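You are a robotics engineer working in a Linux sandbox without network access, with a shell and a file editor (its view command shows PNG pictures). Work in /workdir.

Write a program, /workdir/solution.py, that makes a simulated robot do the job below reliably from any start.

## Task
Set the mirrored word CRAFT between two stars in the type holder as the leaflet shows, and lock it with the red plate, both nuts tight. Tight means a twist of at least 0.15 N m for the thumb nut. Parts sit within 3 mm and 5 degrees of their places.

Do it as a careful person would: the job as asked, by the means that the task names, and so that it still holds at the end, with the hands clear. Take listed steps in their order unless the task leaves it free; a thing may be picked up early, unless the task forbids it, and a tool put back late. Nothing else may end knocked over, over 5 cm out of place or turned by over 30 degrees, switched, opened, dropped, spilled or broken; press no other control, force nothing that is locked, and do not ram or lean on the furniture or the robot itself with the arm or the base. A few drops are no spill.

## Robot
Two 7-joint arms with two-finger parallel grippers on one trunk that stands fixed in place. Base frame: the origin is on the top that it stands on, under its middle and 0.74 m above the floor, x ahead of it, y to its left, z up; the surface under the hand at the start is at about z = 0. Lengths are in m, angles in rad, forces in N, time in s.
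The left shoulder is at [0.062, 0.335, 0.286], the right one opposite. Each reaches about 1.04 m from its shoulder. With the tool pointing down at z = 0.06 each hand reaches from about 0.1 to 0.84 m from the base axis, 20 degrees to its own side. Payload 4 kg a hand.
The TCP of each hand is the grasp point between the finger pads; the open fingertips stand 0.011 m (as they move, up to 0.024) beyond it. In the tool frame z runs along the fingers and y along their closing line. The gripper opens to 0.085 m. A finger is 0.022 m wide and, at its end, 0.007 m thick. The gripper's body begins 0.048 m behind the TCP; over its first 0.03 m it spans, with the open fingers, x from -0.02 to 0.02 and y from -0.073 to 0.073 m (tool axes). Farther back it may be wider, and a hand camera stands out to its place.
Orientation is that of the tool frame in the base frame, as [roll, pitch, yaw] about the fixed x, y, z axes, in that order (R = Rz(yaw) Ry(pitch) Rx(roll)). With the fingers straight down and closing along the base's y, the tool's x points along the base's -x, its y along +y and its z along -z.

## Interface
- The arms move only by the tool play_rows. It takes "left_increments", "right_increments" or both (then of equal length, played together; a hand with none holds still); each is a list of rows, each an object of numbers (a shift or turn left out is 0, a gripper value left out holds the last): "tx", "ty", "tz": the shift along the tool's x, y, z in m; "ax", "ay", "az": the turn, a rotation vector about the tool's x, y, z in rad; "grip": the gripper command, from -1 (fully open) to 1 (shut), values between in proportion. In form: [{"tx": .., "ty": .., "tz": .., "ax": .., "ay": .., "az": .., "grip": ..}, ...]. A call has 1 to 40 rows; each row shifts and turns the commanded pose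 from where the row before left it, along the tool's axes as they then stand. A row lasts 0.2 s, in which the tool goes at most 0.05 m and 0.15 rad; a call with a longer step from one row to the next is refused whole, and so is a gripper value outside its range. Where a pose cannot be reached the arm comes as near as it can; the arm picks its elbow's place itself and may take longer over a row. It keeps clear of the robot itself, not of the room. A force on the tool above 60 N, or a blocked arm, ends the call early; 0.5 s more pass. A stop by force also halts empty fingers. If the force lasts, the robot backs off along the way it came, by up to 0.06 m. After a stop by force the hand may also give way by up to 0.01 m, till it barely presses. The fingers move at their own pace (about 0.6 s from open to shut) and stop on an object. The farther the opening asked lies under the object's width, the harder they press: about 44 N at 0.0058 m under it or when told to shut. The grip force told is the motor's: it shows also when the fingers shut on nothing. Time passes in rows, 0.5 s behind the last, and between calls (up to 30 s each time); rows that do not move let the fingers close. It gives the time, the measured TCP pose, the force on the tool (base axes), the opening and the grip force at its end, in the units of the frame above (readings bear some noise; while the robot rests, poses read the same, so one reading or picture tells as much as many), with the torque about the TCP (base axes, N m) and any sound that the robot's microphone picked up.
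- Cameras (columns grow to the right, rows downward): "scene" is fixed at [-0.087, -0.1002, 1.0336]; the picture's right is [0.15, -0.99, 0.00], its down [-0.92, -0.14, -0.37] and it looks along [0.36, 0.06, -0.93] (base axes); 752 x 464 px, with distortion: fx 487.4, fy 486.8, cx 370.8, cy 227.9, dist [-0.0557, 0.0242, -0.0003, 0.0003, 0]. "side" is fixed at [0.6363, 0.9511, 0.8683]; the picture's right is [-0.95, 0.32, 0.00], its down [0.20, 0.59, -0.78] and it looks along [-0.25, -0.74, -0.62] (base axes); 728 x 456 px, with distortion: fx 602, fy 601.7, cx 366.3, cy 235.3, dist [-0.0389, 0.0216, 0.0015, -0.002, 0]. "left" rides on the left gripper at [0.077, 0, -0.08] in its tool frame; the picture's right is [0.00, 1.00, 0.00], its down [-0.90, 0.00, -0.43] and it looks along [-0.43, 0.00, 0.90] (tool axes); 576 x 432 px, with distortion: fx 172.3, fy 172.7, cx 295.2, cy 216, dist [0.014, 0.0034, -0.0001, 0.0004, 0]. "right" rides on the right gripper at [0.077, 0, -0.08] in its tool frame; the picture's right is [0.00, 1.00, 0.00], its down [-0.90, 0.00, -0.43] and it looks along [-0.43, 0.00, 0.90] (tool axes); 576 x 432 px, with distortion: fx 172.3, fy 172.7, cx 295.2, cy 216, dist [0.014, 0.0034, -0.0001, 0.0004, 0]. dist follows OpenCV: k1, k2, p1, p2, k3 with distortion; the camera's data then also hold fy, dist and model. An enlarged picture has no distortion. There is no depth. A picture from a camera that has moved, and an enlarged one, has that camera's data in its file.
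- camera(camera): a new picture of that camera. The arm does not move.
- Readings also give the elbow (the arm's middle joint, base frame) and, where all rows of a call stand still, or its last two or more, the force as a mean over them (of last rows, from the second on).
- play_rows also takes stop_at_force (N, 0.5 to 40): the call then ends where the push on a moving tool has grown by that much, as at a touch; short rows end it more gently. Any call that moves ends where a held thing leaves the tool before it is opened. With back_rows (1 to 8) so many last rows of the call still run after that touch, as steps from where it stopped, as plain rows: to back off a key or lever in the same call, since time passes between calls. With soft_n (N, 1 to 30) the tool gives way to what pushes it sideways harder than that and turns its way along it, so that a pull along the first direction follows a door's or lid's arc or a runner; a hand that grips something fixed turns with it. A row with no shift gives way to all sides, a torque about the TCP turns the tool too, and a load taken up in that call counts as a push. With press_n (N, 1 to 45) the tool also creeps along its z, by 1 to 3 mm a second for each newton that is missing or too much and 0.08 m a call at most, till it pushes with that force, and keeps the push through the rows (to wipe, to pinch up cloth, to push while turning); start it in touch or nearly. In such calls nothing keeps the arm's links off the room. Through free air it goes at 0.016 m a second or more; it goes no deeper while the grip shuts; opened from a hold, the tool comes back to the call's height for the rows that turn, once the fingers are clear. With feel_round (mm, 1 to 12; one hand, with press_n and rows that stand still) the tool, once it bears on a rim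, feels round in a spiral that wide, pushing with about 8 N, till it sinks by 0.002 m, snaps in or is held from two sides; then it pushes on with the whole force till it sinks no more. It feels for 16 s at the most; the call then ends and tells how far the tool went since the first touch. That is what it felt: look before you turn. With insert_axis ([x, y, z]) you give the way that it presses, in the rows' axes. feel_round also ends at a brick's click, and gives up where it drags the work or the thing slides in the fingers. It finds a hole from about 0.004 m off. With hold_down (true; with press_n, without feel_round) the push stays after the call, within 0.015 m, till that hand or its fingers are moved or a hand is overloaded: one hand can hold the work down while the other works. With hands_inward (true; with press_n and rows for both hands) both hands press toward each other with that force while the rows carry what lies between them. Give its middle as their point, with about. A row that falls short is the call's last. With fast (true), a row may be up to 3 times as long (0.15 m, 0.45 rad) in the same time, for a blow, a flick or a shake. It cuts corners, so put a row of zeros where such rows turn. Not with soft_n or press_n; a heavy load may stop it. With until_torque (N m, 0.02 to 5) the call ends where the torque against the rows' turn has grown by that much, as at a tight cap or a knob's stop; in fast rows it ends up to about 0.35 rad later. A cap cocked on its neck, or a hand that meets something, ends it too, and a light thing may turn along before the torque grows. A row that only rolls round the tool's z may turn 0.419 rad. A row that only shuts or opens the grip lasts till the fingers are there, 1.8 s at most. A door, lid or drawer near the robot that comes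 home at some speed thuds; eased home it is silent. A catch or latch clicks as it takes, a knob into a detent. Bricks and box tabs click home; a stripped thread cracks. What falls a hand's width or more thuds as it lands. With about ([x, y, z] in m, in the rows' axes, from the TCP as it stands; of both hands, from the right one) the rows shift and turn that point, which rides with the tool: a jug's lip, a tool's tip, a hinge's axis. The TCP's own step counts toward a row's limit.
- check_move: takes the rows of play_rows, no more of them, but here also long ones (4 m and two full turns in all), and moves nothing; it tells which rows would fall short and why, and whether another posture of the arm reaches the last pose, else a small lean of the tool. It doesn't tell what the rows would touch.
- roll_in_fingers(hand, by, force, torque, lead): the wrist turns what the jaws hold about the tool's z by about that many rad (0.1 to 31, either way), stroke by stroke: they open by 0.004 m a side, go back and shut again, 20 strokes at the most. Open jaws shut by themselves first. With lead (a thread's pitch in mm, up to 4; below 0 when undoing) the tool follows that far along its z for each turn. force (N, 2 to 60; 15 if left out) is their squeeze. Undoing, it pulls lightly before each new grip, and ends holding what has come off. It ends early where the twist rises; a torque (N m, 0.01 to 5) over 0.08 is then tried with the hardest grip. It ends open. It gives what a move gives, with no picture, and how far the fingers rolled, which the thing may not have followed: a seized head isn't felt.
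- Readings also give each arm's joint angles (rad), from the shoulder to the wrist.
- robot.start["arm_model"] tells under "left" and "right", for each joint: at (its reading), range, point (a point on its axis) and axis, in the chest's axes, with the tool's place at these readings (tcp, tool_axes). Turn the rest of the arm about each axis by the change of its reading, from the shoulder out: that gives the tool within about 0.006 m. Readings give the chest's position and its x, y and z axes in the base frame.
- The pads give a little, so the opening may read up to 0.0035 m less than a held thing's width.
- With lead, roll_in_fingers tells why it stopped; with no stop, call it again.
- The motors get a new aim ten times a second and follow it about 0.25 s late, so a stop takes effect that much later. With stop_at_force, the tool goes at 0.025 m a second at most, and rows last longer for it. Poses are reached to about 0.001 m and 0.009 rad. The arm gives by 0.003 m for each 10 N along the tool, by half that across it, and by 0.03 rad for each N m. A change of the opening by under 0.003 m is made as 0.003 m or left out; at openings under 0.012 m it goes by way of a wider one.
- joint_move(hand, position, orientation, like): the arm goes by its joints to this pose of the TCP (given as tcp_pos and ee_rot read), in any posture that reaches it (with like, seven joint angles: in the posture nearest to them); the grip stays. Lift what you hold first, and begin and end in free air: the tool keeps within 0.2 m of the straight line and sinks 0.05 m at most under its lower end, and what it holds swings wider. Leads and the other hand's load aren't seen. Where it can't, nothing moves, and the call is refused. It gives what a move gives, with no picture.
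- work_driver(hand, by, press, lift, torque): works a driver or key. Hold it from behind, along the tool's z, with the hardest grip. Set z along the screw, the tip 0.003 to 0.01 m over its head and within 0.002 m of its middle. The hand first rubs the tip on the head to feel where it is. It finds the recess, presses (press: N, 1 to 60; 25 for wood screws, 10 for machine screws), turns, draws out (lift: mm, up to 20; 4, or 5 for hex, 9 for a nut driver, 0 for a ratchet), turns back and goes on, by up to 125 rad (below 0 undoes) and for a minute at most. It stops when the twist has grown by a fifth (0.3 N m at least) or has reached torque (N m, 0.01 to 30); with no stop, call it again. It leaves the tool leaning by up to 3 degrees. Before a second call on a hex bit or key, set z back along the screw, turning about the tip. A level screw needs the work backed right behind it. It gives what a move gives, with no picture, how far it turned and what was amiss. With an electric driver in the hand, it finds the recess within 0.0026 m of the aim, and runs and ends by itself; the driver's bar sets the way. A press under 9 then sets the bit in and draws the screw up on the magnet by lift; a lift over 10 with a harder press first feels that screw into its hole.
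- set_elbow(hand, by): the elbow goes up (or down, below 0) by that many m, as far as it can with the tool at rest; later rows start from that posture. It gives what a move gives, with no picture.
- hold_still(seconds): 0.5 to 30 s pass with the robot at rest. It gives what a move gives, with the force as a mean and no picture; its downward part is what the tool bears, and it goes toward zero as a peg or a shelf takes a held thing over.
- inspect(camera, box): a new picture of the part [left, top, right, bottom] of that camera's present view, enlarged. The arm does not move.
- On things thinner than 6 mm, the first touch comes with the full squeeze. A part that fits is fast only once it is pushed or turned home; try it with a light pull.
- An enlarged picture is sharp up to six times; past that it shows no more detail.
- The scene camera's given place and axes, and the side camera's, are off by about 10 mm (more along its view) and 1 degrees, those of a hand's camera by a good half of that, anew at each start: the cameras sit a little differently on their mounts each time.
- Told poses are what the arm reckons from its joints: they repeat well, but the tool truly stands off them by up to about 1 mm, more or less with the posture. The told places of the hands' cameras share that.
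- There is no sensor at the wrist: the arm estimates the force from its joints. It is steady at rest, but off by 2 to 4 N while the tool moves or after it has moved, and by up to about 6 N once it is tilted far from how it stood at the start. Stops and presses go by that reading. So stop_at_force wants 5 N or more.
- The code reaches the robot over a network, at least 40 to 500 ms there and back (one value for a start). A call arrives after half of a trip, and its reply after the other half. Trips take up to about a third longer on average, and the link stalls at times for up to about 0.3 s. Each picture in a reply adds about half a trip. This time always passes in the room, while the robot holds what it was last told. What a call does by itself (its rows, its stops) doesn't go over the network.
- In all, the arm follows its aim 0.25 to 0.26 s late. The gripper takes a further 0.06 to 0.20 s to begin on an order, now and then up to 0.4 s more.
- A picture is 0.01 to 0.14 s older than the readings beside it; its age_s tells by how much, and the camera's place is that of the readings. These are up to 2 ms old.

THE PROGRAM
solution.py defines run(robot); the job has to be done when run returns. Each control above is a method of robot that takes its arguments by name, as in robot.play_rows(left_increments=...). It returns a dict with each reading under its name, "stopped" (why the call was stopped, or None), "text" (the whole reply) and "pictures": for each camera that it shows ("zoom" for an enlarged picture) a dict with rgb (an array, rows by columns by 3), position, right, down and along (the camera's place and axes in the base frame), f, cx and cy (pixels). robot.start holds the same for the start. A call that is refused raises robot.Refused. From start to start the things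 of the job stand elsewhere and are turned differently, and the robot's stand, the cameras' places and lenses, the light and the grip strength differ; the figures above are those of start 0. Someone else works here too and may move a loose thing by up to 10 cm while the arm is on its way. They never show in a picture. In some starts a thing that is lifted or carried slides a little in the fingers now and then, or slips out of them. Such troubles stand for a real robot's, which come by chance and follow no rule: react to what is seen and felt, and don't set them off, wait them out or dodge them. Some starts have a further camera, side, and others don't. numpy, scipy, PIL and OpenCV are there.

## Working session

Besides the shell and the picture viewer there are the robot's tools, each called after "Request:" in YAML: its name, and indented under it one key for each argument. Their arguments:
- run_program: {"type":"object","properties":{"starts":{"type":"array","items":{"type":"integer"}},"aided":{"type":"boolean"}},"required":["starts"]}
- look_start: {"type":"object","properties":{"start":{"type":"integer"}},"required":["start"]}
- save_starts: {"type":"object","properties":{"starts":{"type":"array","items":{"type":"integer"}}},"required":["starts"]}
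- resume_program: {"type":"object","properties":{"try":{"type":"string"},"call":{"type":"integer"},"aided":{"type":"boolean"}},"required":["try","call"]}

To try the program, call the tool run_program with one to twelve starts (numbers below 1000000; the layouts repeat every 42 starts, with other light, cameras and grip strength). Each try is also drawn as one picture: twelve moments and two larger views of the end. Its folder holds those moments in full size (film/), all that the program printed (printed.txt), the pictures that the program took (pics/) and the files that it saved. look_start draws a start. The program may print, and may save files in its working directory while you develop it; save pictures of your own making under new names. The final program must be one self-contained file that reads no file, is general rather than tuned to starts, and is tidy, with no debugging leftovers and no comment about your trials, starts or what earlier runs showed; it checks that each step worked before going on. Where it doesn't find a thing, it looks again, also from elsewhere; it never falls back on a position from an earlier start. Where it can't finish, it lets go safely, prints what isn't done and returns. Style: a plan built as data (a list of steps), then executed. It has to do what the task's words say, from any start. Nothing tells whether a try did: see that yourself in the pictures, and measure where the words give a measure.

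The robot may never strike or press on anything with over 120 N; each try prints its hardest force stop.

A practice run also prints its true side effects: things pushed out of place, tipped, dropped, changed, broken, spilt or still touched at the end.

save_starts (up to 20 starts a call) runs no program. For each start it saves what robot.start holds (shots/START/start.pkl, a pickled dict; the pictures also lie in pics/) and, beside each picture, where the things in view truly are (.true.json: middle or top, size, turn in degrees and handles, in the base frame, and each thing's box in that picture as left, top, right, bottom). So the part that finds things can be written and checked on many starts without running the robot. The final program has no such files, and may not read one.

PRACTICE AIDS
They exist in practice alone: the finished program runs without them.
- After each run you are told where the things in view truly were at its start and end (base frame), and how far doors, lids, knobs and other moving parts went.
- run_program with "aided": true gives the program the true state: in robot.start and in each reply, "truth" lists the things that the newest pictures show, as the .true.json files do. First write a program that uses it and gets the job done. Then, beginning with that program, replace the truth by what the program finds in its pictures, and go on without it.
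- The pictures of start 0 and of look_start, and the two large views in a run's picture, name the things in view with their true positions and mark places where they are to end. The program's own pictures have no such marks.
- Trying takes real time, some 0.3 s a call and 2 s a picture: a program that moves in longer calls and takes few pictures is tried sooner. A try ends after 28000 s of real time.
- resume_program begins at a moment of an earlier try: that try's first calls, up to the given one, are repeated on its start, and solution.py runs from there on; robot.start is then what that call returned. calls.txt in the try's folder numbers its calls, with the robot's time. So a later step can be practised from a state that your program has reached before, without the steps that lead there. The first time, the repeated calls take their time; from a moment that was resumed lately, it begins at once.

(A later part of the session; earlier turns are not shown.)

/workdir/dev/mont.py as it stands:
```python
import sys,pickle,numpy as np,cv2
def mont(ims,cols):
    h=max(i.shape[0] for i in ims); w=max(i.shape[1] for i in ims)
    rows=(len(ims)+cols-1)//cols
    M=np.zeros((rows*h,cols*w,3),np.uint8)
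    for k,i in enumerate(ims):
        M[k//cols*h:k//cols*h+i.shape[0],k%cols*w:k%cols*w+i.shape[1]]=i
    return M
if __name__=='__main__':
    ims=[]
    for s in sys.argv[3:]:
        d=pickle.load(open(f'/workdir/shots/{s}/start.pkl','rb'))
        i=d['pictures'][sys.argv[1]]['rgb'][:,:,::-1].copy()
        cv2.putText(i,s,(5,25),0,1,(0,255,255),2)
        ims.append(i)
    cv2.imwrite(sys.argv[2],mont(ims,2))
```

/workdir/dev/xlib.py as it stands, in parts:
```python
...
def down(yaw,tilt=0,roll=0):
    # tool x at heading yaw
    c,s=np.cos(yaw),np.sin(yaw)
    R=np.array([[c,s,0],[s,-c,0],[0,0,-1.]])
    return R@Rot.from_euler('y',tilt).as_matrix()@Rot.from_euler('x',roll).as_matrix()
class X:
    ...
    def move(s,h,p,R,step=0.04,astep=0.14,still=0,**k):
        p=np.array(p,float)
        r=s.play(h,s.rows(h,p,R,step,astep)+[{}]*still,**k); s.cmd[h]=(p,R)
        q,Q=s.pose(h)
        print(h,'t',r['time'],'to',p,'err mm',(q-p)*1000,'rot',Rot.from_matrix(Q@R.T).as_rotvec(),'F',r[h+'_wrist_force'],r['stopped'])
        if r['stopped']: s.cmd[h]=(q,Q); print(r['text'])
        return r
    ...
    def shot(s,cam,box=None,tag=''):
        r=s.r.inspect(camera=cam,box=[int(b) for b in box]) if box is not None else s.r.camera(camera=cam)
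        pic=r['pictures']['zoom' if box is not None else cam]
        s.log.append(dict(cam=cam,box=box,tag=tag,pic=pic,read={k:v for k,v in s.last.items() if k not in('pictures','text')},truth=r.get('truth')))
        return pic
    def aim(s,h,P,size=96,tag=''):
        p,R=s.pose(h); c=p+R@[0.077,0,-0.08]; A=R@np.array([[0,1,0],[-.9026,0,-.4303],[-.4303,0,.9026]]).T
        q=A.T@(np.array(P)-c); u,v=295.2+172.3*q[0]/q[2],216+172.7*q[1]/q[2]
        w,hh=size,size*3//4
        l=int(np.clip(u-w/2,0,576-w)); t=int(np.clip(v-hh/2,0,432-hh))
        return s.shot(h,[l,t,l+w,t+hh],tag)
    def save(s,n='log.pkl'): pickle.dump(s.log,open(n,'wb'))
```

View /workdir/v/a.png

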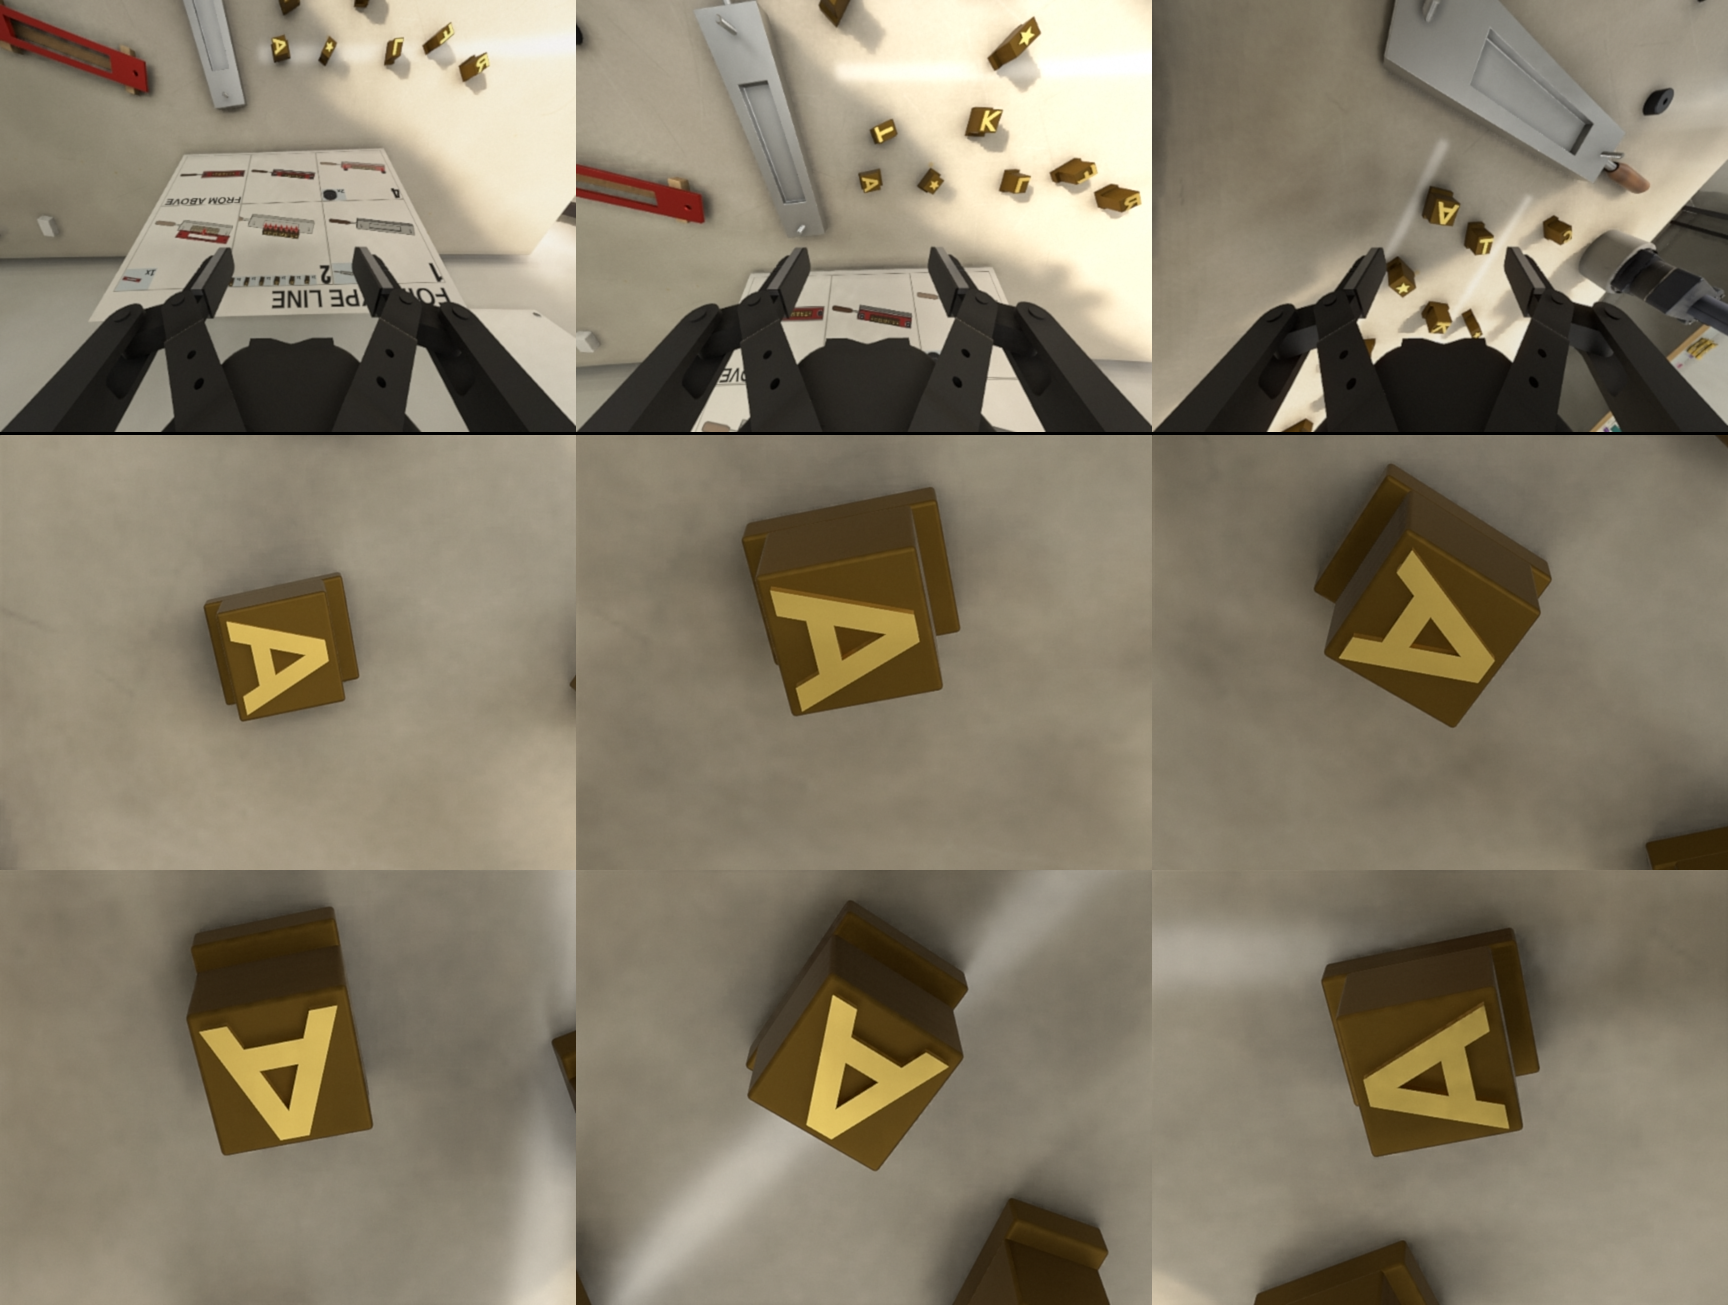

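```bash
cd /workdir; cat > dev/cal1.py <<'E'
import sys; sys.path.insert(0,'/workdir/dev')
from xlib import *
from scipy.optimize import least_squares
from scipy import ndimage as ndi
L=pickle.load(open(sys.argv[1],'rb'))
def corners(rgb):
    g=rgb[:,:,:2].astype(np.float32).mean(2); y=g-rgb[:,:,2]
    m=((g>150)&(y>70)).astype(np.uint8)
    cs,hi=cv2.findContours(m,cv2.RETR_CCOMP,cv2.CHAIN_APPROX_NONE)
    k=min([i for i in range(len(cs)) if hi[0][i][3]<0 and cv2.contourArea(cs[i])>2000],key=lambda i:np.linalg.norm(cs[i][:,0].mean(0)-[288,217]))
    P=cv2.approxPolyDP(cs[k],4,True)[:,0].astype(float)
    assert len(P)==8,len(P)
    lines=[]
    for a,b in zip(P,np.roll(P,-1,0)):
        d=(b-a)/np.linalg.norm(b-a); n=np.array([-d[1],d[0]])
        pts=a+np.linspace(.2,.8,20)[:,None]*(b-a); s=np.arange(-5,5.01,.25)
        S=pts[:,None]+s[None,:,None]*n
        v=ndi.map_coordinates(ndi.gaussian_filter(g,0.7),[S[...,1],S[...,0]],order=3)
        gr=np.abs(np.diff(v,axis=1))**3; o=(gr*(s[1:]-.125)).sum(1)/gr.sum(1)
        q=pts+o[:,None]*n; c=q.mean(0); nn=np.linalg.svd(q-c)[2][1]; lines.append(np.r_[nn,-nn@c])
    C=np.array([np.cross(lines[i-1],lines[i]) for i in range(8)]); return C[:,:2]/C[:,2:]
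def cam(p): return np.array(p['position']),np.array([p['right'],p['down'],p['along']]).T
obs=[]
for e in L:
    if e['tag']!='A': continue
    p=e['pic']; C=corners(p['rgb']); c,A=cam(p); U,_,V=np.linalg.svd(A); A=U@V
    r=np.c_[(C-[p['cx'],p['cy']])/p['f'],np.ones(8)]@A.T; W=c+r*((0.028-c[2])/r[:,2])[:,None]
    W0=W-W.mean(0); k=np.argmax(W0@[np.cos(np.radians(101+45)),np.sin(np.radians(101+45)),0]*1+W0@[np.cos(np.radians(101)),np.sin(np.radians(101)),0])
    C=np.roll(C,-k,0); W=np.roll(W,-k,0)
    tp=np.array(e['read']['left_tcp_pos']);tR=Rot.from_euler('xyz',e['read']['left_ee_rot']).as_matrix()
    print(W.mean(0), tR.T@(c-tp), Rot.from_matrix(tR.T@A).as_rotvec(),p['f'],p['cx'],p['cy'],e['box'])
    obs.append((C,c,A,p,W))
def res(x,free):
    X=x[9:].reshape(8,2); X=np.c_[X,np.full(8,0.028+x[6]*free[0])]; out=[]
    for C,c,A,p,W in obs:
        q=(X-(c+A@x[:3]))@(A@Rot.from_rotvec(x[3:6]).as_matrix())
        out.append(((q[:,:2]/q[:,2:]*(1+x[7]*free[1]))-(C-[p['cx'],p['cy']])/p['f'])*q[:,2:]*1000)
    return np.array(out)
for free in ((0,0),(1,0),(1,1)):
    x0=np.r_[np.zeros(9),obs[1][4][:,:2].ravel()]
    s=least_squares(lambda x:res(x,free).ravel(),x0,x_scale=1e-3)
    r=res(s.x,free); print(free,s.x[:8]*1000,'rms',r.std()); print(r.mean(1).T); print((r-r.mean(1,keepdims=True)).std((1,2)))
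    X=s.x[9:].reshape(8,2); a=np.radians(11); print(((X-[0.336,0.032])@[[np.cos(a),-np.sin(a)],[np.sin(a),np.cos(a)]]*1000).T)
E
python3 dev/cal1.py runs/006_start0/log.pkl
```

```text
[0.3376 0.0263 0.028 ] [ 0.0776  0.     -0.0813] [-0.3497 -0.3502  1.5409] 1035.2 295.2 498.2 [246, 133, 342, 205]
[0.3352 0.0268 0.028 ] [ 0.077  -0.0001 -0.0814] [-0.3478 -0.3489  1.5411] 1035.2 295.2 217.5 [246, 180, 342, 252]Traceback (most recent call last):
  File "/workdir/dev/cal1.py", line 26, in <module>
    p=e['pic']; C=corners(p['rgb']); c,A=cam(p); U,_,V=np.linalg.svd(A); A=U@V
                  ~~~~~~~^^^^^^^^^^
  File "/workdir/dev/cal1.py", line 10, in corners
    k=min([i for i in range(len(cs)) if hi[0][i][3]<0 and cv2.contourArea(cs[i])>2000],key=lambda i:np.linalg.norm(cs[i][:,0].mean(0)-[288,217]))
ValueError: min() iterable argument is empty
```

```bash
cd /workdir; python3 -c "
import pickle,numpy as np
L=pickle.load(open('runs/006_start0/log.pkl','rb'))
for e in L:
    r=e['pic']['rgb']; g=r[:,:,:2].astype(np.float32).mean(2); y=g-r[:,:,2]
    print(r.shape,r.dtype,np.percentile(g,[50,99]),np.percentile(y,[50,95,99]),((g>150)&(y>70)).sum())
"; sed -i 's/cv2.contourArea(cs\[i\])>2000/cv2.contourArea(cs[i])>1000/' dev/cal1.py;  python3 dev/cal1.py runs/006_start0/log.pkl
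```

```text
(432, 576, 3) uint8 [159.5 255. ] [25. 42. 65.] 917
(435, 576, 3) uint8 [150.  194.5] [ 25.5  54.5 104.5] 3990
(435, 576, 3) uint8 [130.  163.5] [25.  54.5 91. ] 7187
(435, 576, 3) uint8 [119. 149.] [22.5 48.5 84.5] 1328
(435, 576, 3) uint8 [130. 199.] [ 22.   54.  103.5] 7541
(435, 576, 3) uint8 [128.5 197. ] [ 21.   55.5 103.5] 7470
(435, 576, 3) uint8 [132.5 169. ] [22.5 49.5 85.5] 5439
(435, 576, 3) uint8 [115. 177.] [21.  54.5 95.5] 10715
(435, 576, 3) uint8 [128.5 203.5] [ 23.   55.5 108. ] 8182
(435, 576, 3) uint8 [136.  248.5] [ 23.5  65.5 100. ] 8310
(435, 576, 3) uint8 [131.5 217. ] [ 24.   60.  112.5] 7201
(435, 576, 3) uint8 [141.  236.5] [ 22.   64.5 110.5] 9640
(432, 576, 3) uint8 [124.  227.5] [20.5 34.  48. ] 467
[0.3376 0.0263 0.028 ] [ 0.0776  0.     -0.0813] [-0.3497 -0.3502  1.5409] 1035.2 295.2 498.2 [246, 133, 342, 205]
[0.3352 0.0268 0.028 ] [ 0.077  -0.0001 -0.0814] [-0.3478 -0.3489  1.5411] 1035.2 295.2 217.5 [246, 180, 342, 252]Traceback (most recent call last):
  File "/workdir/dev/cal1.py", line 26, in <module>
    p=e['pic']; C=corners(p['rgb']); c,A=cam(p); U,_,V=np.linalg.svd(A); A=U@V
                  ~~~~~~~^^^^^^^^^^
  File "/workdir/dev/cal1.py", line 12, in corners
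    assert len(P)==8,len(P)
           ^^^^^^^^^
AssertionError: 19
```

```bash
cd /workdir; python3 - <<'E'
s=open('dev/cal1.py').read()
s=s.replace("m=((g>150)&(y>70)).astype(np.uint8)","sat=y/(g+5)>0.38; top=np.percentile(g[sat],97); m=((g>0.72*top)&(y/(g+5)>0.3)).astype(np.uint8)")
open('dev/cal1.py','w').write(s)
E
python3 dev/cal1.py runs/006_start0/log.pkl
```

```text
[0.3376 0.0263 0.028 ] [ 0.0776  0.     -0.0813] [-0.3497 -0.3502  1.5409] 1035.2 295.2 498.2 [246, 133, 342, 205]
[0.3352 0.0268 0.028 ] [ 0.077  -0.0001 -0.0814] [-0.3478 -0.3489  1.5411] 1035.2 295.2 217.5 [246, 180, 342, 252]
[0.3365 0.0269 0.028 ] [ 0.0771  0.0001 -0.0814] [-0.349  -0.3494  1.5409] 1035.2 295.2 217.5 [246, 180, 342, 252]
[0.3377 0.0278 0.028 ] [ 0.0771  0.0002 -0.0815] [-0.3486 -0.3489  1.5424] 1035.2 289.1 223.3 [247, 179, 343, 251]
[0.3378 0.0293 0.028 ] [ 0.0768  0.0003 -0.0816] [-0.3488 -0.3477  1.5429] 1035.2 289.1 223.3 [247, 179, 343, 251]Traceback (most recent call last):
  File "/workdir/dev/cal1.py", line 26, in <module>
    p=e['pic']; C=corners(p['rgb']); c,A=cam(p); U,_,V=np.linalg.svd(A); A=U@V
                  ~~~~~~~^^^^^^^^^^
  File "/workdir/dev/cal1.py", line 12, in corners
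    assert len(P)==8,len(P)
           ^^^^^^^^^
AssertionError: 9
```

```bash
cd /workdir; python3 - <<'E'
s=open('dev/cal1.py').read()
s=s.replace("P=cv2.approxPolyDP(cs[k],4,True)[:,0].astype(float)","P=cv2.approxPolyDP(cs[k],2,True)[:,0].astype(float)\n    while len(P)>8:\n        a=np.roll(P,1,0)-P; b=np.roll(P,-1,0)-P; P=np.delete(P,np.argmin(abs(a[:,0]*b[:,1]-a[:,1]*b[:,0])),0)")
open('dev/cal1.py','w').write(s)
E
python3 dev/cal1.py runs/006_start0/log.pkl
```

```text
[0.3376 0.0263 0.028 ] [ 0.0776  0.     -0.0813] [-0.3497 -0.3502  1.5409] 1035.2 295.2 498.2 [246, 133, 342, 205]
[0.3352 0.0268 0.028 ] [ 0.077  -0.0001 -0.0814] [-0.3478 -0.3489  1.5411] 1035.2 295.2 217.5 [246, 180, 342, 252]
[0.3365 0.0269 0.028 ] [ 0.0771  0.0001 -0.0814] [-0.349  -0.3494  1.5409] 1035.2 295.2 217.5 [246, 180, 342, 252]
[0.3377 0.0278 0.028 ] [ 0.0771  0.0002 -0.0815] [-0.3486 -0.3489  1.5424] 1035.2 289.1 223.3 [247, 179, 343, 251]
[0.3378 0.0293 0.028 ] [ 0.0768  0.0003 -0.0816] [-0.3488 -0.3477  1.5429] 1035.2 289.1 223.3 [247, 179, 343, 251]
[0.3371 0.0303 0.028 ] [ 0.0768  0.0001 -0.0815] [-0.3496 -0.3477  1.5433] 1035.2 295.2 223.3 [246, 179, 342, 251]
[0.3347 0.0308 0.028 ] [ 0.0769 -0.0004 -0.0815] [-0.3497 -0.3493  1.5417] 1035.2 295.2 545.9 [246, 125, 342, 197]
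[0.338  0.0284 0.028 ] [ 0.0773 -0.0001 -0.0815] [-0.3467 -0.3488  1.5395] 1035.2 295.2 229.4 [246, 178, 342, 250]
[0.3379 0.029  0.028 ] [ 0.0763  0.0002 -0.0813] [-0.3488 -0.3467  1.5414] 1035.2 295.2 223.3 [246, 179, 342, 251]
[0.3382 0.0295 0.028 ] [ 0.0765 -0.0003 -0.0815] [-0.3486 -0.3492  1.5422] 1035.2 289.1 223.3 [247, 179, 343, 251]
[0.3378 0.0284 0.028 ] [ 0.0767  0.0006 -0.0813] [-0.35   -0.3475  1.5422] 1035.2 289.1 223.3 [247, 179, 343, 251]
(0, 0) [    2.2319     1.6787    -7.3425     5.6859    -3.0054    13.0499 -9627.8888  3413.7977] rms 0.18826378788506062
[[ 0.0099  0.1651 -0.1269 -0.1088 -0.0113  0.0142 -0.0074 -0.1235  0.1041  0.4673 -0.3828]
 [-0.0205 -0.0035  0.0062 -0.0416 -0.1051  0.2056  0.007   0.402  -0.3038 -0.135  -0.0112]]
[0.0229 0.0125 0.017  0.01   0.0091 0.0124 0.0086 0.0148 0.0203 0.0196 0.016 ]
[[ -2.7222 -10.1233  -6.2788  -4.7716   3.3596   4.8446   8.6701   1.4216]
 [  9.1878  -8.9503  -8.9714  -5.2684  -5.2945  -9.0167  -9.0217   9.1831]]
(1, 0) [   2.0778    2.3217   -8.3471    6.5782   -1.8332   12.1849    1.1881 6054.4381] rms 0.08795602844779739
[[ 0.0016  0.1826 -0.0966 -0.097  -0.0255 -0.0262  0.0026 -0.1317  0.1105  0.0595  0.0202]
 [-0.0057 -0.0375 -0.0033 -0.0239 -0.0794  0.2185 -0.0018  0.0255  0.0605 -0.1322 -0.0205]]
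[0.0231 0.0133 0.018  0.011  0.0098 0.0138 0.009  0.0101 0.0178 0.0182 0.0156]
[[ -2.7508 -10.1317  -6.2876  -4.7844   3.3458   4.8348   8.6599   1.3922]
 [  9.2175  -8.9232  -8.9394  -5.2357  -5.2517  -8.971   -8.9712   9.2179]]
(1, 1) [  2.0615   1.825   -6.6115   3.076   -1.6954  12.3552   1.1857 -13.6706] rms 0.0873179977036504
[[ 0.0014  0.1804 -0.0962 -0.0967 -0.0246 -0.0259  0.0026 -0.1301  0.1103  0.0608  0.018 ]
 [-0.0024 -0.0415 -0.0043 -0.0233 -0.0789  0.2148 -0.002   0.0242  0.0629 -0.1272 -0.0225]]
[0.0334 0.0124 0.0154 0.0078 0.0083 0.0113 0.0224 0.0098 0.0122 0.0224 0.0134]
[[ -2.7558 -10.1459  -6.2966  -4.7918   3.3492   4.8389   8.6678   1.3948]
 [  9.2397  -8.9358  -8.9531  -5.244   -5.2624  -8.9876  -8.9888   9.2384]]
```

```bash
cd /workdir; cat > dev/e2.py <<'E'
def run(robot):
    x=X(robot); h='left'; D=np.radians
    T={}
    for t in robot.start['truth']: T.setdefault(t['name'],[]).append(t)
    x.move('right',[0.3,-0.62,0.35],down(D(180)))
    x.move(h,[0.36,0.03,0.33],down(D(180)))
    x.move(h,[0.33,0.03,0.15],down(D(270)))
    def view(P,yaw,off,dz,tag,size=96,tilt=0,also=()):
        R=down(D(yaw),D(tilt)); P=np.array(P)
        x.move(h,P-R@[off,0,dz],R,still=2,astep=0.14)
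        x.aim(h,P,size,tag=tag)
        for Q,sz,tg in also: x.aim(h,Q,sz,tag=tg)
    for n in ('letter c','letter t','letter a','star','letter k','letter l','letter f','letter r'):
        c=np.array(T[n+' type block'][0]['centre'])+[0,0,0.014]
        view(c,270,0.077,0.04,n); view(c,270,0.0,0.04,n)
    H=T['type holder'][0]; a=D(H['yaw']); ex=np.array([np.cos(a),np.sin(a),0]); ey=np.array([-np.sin(a),np.cos(a),0])
    C=np.array(H['centre'])-0.063*ex; C[2]=0.02
    x.move(h,[0.33,0.03,0.12],down(D(270)))
    view(C,277,0.077,0.12,'holder',288)
    for u in (-0.1,-0.064,0,0.064,0.1):
        view(C+u*ex,277,0.077,0.045,'holder%g'%u)
        view(C+u*ex,277,0.0,0.045,'holder%g'%u)
    for u in (0.1,0.064,-0.064,-0.1):
        view(C+u*ex,187,0.0,0.045,'holder%g'%u)
    for u in (-0.1,-0.064,0.064,0.1):
        view(C+u*ex,367,0.0,0.045,'holder%g'%u) if u==-0.1 and x.move(h,x.cmd[h][0],down(D(277))) else view(C+u*ex,367,0.0,0.045,'holder%g'%u)
    view(C+0.18*ex,367,0.0,0.12,'handle',192)
    N=np.array(T['thumb nut'][0]['centre'])+[0,0,0.006]
    x.move(h,[0.25,-0.1,0.12],down(D(300)))
    view(N,300,0.077,0.04,'nut');view(N,300,0.02,0.04,'nut')
    H=T['keeper plate'][0]; a=D(H['yaw']); ex=np.array([np.cos(a),np.sin(a),0]); C=np.array(H['centre'])+[0,0,0.003]
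    for u in (-0.1,-0.064,0):
        view(C+u*ex,270,0.077,0.045,'plate%g'%u)
        if u<0: view(C+u*ex,270,0.0,0.045,'plate%g'%u)
    view(C,270,0.077,0.12,'plate',288)
    x.move(h,[0.25,0.1,0.25],down(D(270)))
    x.move(h,[0.25,0.1,0.25],down(D(360)))
    x.shot(h,tag='pole'); x.aim(h,[0.02,0,0.02],144,'pole'); x.shot('side',[420,120,600,240],'pole')
    x.save()
E
cat dev/xlib.py dev/e2.py > solution.py
```

```text
(no output)
```

Request:
run_program:
  starts: [0]
  aided: true

```text
start 0: the program ran to its end; ended at 115 s after 99 calls; force stops 0; side effects: none; picture: runs/007_start0/film.png
truly, at the start (base frame, m): type holder middle [0.239, -0.086, 0.019], turned -173.0 degrees; star type block middle [0.339, 0.111, 0.014], turned 58.0 degrees; letter t type block middle [0.279, 0.048, 0.014], turned -157.0 degrees; letter f type block middle [0.327, 0.289, 0.014], turned 39.0 degrees; letter a type block middle [0.336, 0.032, 0.014], turned 11.0 degrees; letter r type block middle [0.364, 0.36, 0.014], turned 128.0 degrees; letter c type block middle [0.17, 0.001, 0.014], turned -129.0 degrees; star type block middle [0.206, 0.171, 0.014], turned -134.0 degrees; keeper plate middle [0.342, -0.312, 0.015], turned -107.0 degrees; thumb nut middle [0.15, -0.177, 0.006], turned -32.0 degrees; thumb nut middle [0.195, -0.255, 0.006], turned -55.0 degrees; leaflet middle [0.592, 0.034, 0.133], turned -88.0 degrees; plate rest middle [0.342, -0.312, 0.006], turned -107.0 degrees; letter l type block middle [0.34, 0.22, 0.014], turned -87.0 degrees; eraser middle [0.67, -0.55, 0.006], turned -104.0 degrees; letter k type block middle [0.27, 0.16, 0.014], turned -93.0 degrees
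truly, at the end (base frame, m): type holder middle [0.239, -0.086, 0.019], turned -173.0 degrees; star type block middle [0.339, 0.111, 0.014], turned 58.0 degrees; letter t type block middle [0.279, 0.048, 0.014], turned -157.0 degrees; letter f type block middle [0.327, 0.289, 0.014], turned 39.0 degrees; letter a type block middle [0.336, 0.032, 0.014], turned 11.0 degrees; letter r type block middle [0.364, 0.36, 0.014], turned 128.0 degrees; letter c type block middle [0.17, 0.001, 0.014], turned -129.0 degrees; star type block middle [0.206, 0.171, 0.014], turned -134.0 degrees; keeper plate middle [0.342, -0.312, 0.015], turned -107.0 degrees; thumb nut middle [0.15, -0.177, 0.006], turned -32.0 degrees; thumb nut middle [0.195, -0.255, 0.006], turned -55.0 degrees; letter k type block middle [0.27, 0.16, 0.014], turned -93.0 degrees; letter l type block middle [0.34, 0.22, 0.014], turned -87.0 degrees; leaflet middle [0.592, 0.034, 0.133], turned -88.0 degrees
9 to [ 0.238  -0.0861  0.065 ] err mm [-1.2075 -0.1781 -0.1   ] rot [ 0.0015  0.0012 -0.0016] F [0.6, -2.4, -0.7] None
left t 73.1 to [ 0.3651 -0.0705  0.065 ] err mm [-1.0534 -0.1774  0.3   ] rot [ 0.0015  0.0012 -0.0016] F [-0.3, -1.5, 0.1] None
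left t 74.8 to [ 0.4008 -0.0661  0.065 ] err mm [-1.585   0.5353  0.3   ] rot [ 0.0015  0.0012 -0.0016] F [0.5, -1.6, -0.8] None
left t 78.2 to [ 0.4008 -0.0661  0.065 ] err mm [-1.085   0.3353  0.3   ] rot [0.0029 0.001  0.0036] F [-0.8, -1.9, 1.2] None
left t 81.7 to [ 0.4008 -0.0661  0.065 ] err mm [-0.885  -0.3647  0.3   ] rot [-0.0013 -0.0022 -0.0022] F [0.1, 0.2, -1.1] None
left t 83.4 to [ 0.3651 -0.0705  0.065 ] err mm [-1.3534  0.4226 -0.2   ] rot [-0.0013 -0.0022 -0.0022] F [0.7, -2.3, -0.5] None
left t 85.8 to [ 0.238  -0.0861  0.065 ] err mm [-0.9075  0.5219  0.3   ] rot [-0.0013 -0.0022 -0.0022] F [-1.0, -0.6, -0.1] None
left t 87.5 to [ 0.2023 -0.0905  0.065 ] err mm [-1.3758  0.2092  0.2   ] rot [-0.0013 -0.0022 -0.0022] F [0.1, -0.8, -0.2] None
left t 89.5 to [ 0.1229 -0.1003  0.14  ] err mm [-1.2721  0.7587  0.1   ] rot [-0.0012 -0.0032 -0.0022] F [0.6, -0.5, -0.9] None
left t 92.4 to [ 0.25 -0.1   0.12] err mm [-1.2  0.2  0.4] rot [ 0.0035 -0.0021  0.0022] F [-2.2, -1.7, 0.9] None
left t 94.3 to [ 0.1115 -0.1103  0.052 ] err mm [-1.5    0.616  0.1  ] rot [ 0.0053 -0.0011  0.0002] F [-0.4, -1.3, -2.3] None
left t 96.2 to [ 0.14   -0.1597  0.052 ] err mm [-1.4     0.4795  0.3   ] rot [ 0.0053 -0.0011  0.0002] F [-1.1, 0.0, -1.7] None
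left t 98.8 to [ 0.3712 -0.1394  0.063 ] err mm [-1.7372  0.5695 -0.4   ] rot [0.006  0.0016 0.0018] F [-1.1, -0.7, 0.5] None
left t 100.6 to [ 0.3712 -0.2164  0.063 ] err mm [-2.1372  0.3695 -0.3   ] rot [ 0.      0.0006 -0.0052] F [-1.0, -0.4, 0.3] None
left t 102.5 to [ 0.3607 -0.1738  0.063 ] err mm [-1.6118  0.1965  0.    ] rot [ 0.      0.0006 -0.0052] F [-1.3, -2.9, -1.2] None
left t 104.3 to [ 0.3607 -0.2508  0.063 ] err mm [-2.0118 -0.0035 -0.4   ] rot [ 0.      0.0006 -0.0032] F [-1.0, -0.8, -1.1] None
left t 105.9 to [ 0.342 -0.235  0.063] err mm [-2.   0.9 -0.6] rot [ 0.      0.0006 -0.0032] F [-1.8, -0.3, -0.6] None
left t 107.8 to [ 0.342 -0.235  0.138] err mm [-1.6  0.1  0.2] rot [ 0.      0.0006 -0.0032] F [-1.1, -0.7, -1.1] None
left t 110.9 to [0.25 0.1  0.25] err mm [-1.3  0.7  0.8] rot [-0.     -0.0016 -0.0032] F [-0.4, -2.3, -1.0] None
left t 114.0 to [0.25 0.1  0.25] err mm [-1.5  0.3  0.1] rot [-0.0036  0.002   0.002 ] F [-1.1, -1.6, -1.4] None
```

```bash
cd /workdir; cat > dev/meas.py <<'E'
import sys; sys.path.insert(0,'/workdir/dev')
from xlib import *
from mont import mont
CAL=np.array([2.0778,2.3217,-8.3471,6.5782,-1.8332,12.1849])/1000; DZ=0.00119
def cam(p,cal=CAL):
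    A=np.array([p['right'],p['down'],p['along']]).T; U,_,V=np.linalg.svd(A); A=U@V
    return np.array(p['position'])+A@cal[:3]-[0,0,DZ],A@Rot.from_rotvec(cal[3:]).as_matrix()
def proj(p,X):
    c,A=cam(p); q=(X-c)@A; return q[...,:2]/q[...,2:]*p['f']+[p['cx'],p['cy']]
def rect(p,O,ex,ey,hx,hy,res=0.1e-3):
    u=np.arange(-hx,hx+res/2,res); v=np.arange(hy,-hy-res/2,-res)
    X=O+u[None,:,None]*ex+v[:,None,None]*ey
    m=proj(p,X).astype(np.float32)
    return cv2.remap(p['rgb'],m[...,0],m[...,1],cv2.INTER_CUBIC)
def axes(yaw):
    a=np.radians(yaw); return np.array([np.cos(a),np.sin(a),0]),np.array([-np.sin(a),np.cos(a),0])
L=pickle.load(open('/workdir/runs/007_start0/log.pkl','rb'))
E
python3 - <<'E'
import sys; sys.path.insert(0,'/workdir/dev')
from meas import *
for i,e in enumerate(L): print(i,e['tag'],end='; ')
cv2.imwrite('v/a.png',mont([L[i]['pic']['rgb'][:,:,::-1] for i in (16,17,18,19,20,24,28,32,35)],3))
cv2.imwrite('v/b.png',mont([L[i]['pic']['rgb'][:,:,::-1] for i in (36,37,38,39,40,41,43,44,45)],3))
E
```

```text
0 letter c; 1 letter c; 2 letter t; 3 letter t; 4 letter a; 5 letter a; 6 star; 7 star; 8 letter k; 9 letter k; 10 letter l; 11 letter l; 12 letter f; 13 letter f; 14 letter r; 15 letter r; 16 holder; 17 holder-0.1; 18 holder-0.1; 19 holder-0.064; 20 holder-0.064; 21 holder0; 22 holder0; 23 holder0.064; 24 holder0.064; 25 holder0.1; 26 holder0.1; 27 holder0.1; 28 holder0.064; 29 holder-0.064; 30 holder-0.1; 31 holder-0.1; 32 holder-0.064; 33 holder0.064; 34 holder0.1; 35 handle; 36 nut; 37 nut; 38 plate-0.1; 39 plate-0.1; 40 plate-0.064; 41 plate-0.064; 42 plate0; 43 plate; 44 pole; 45 pole; 46 pole; 
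```

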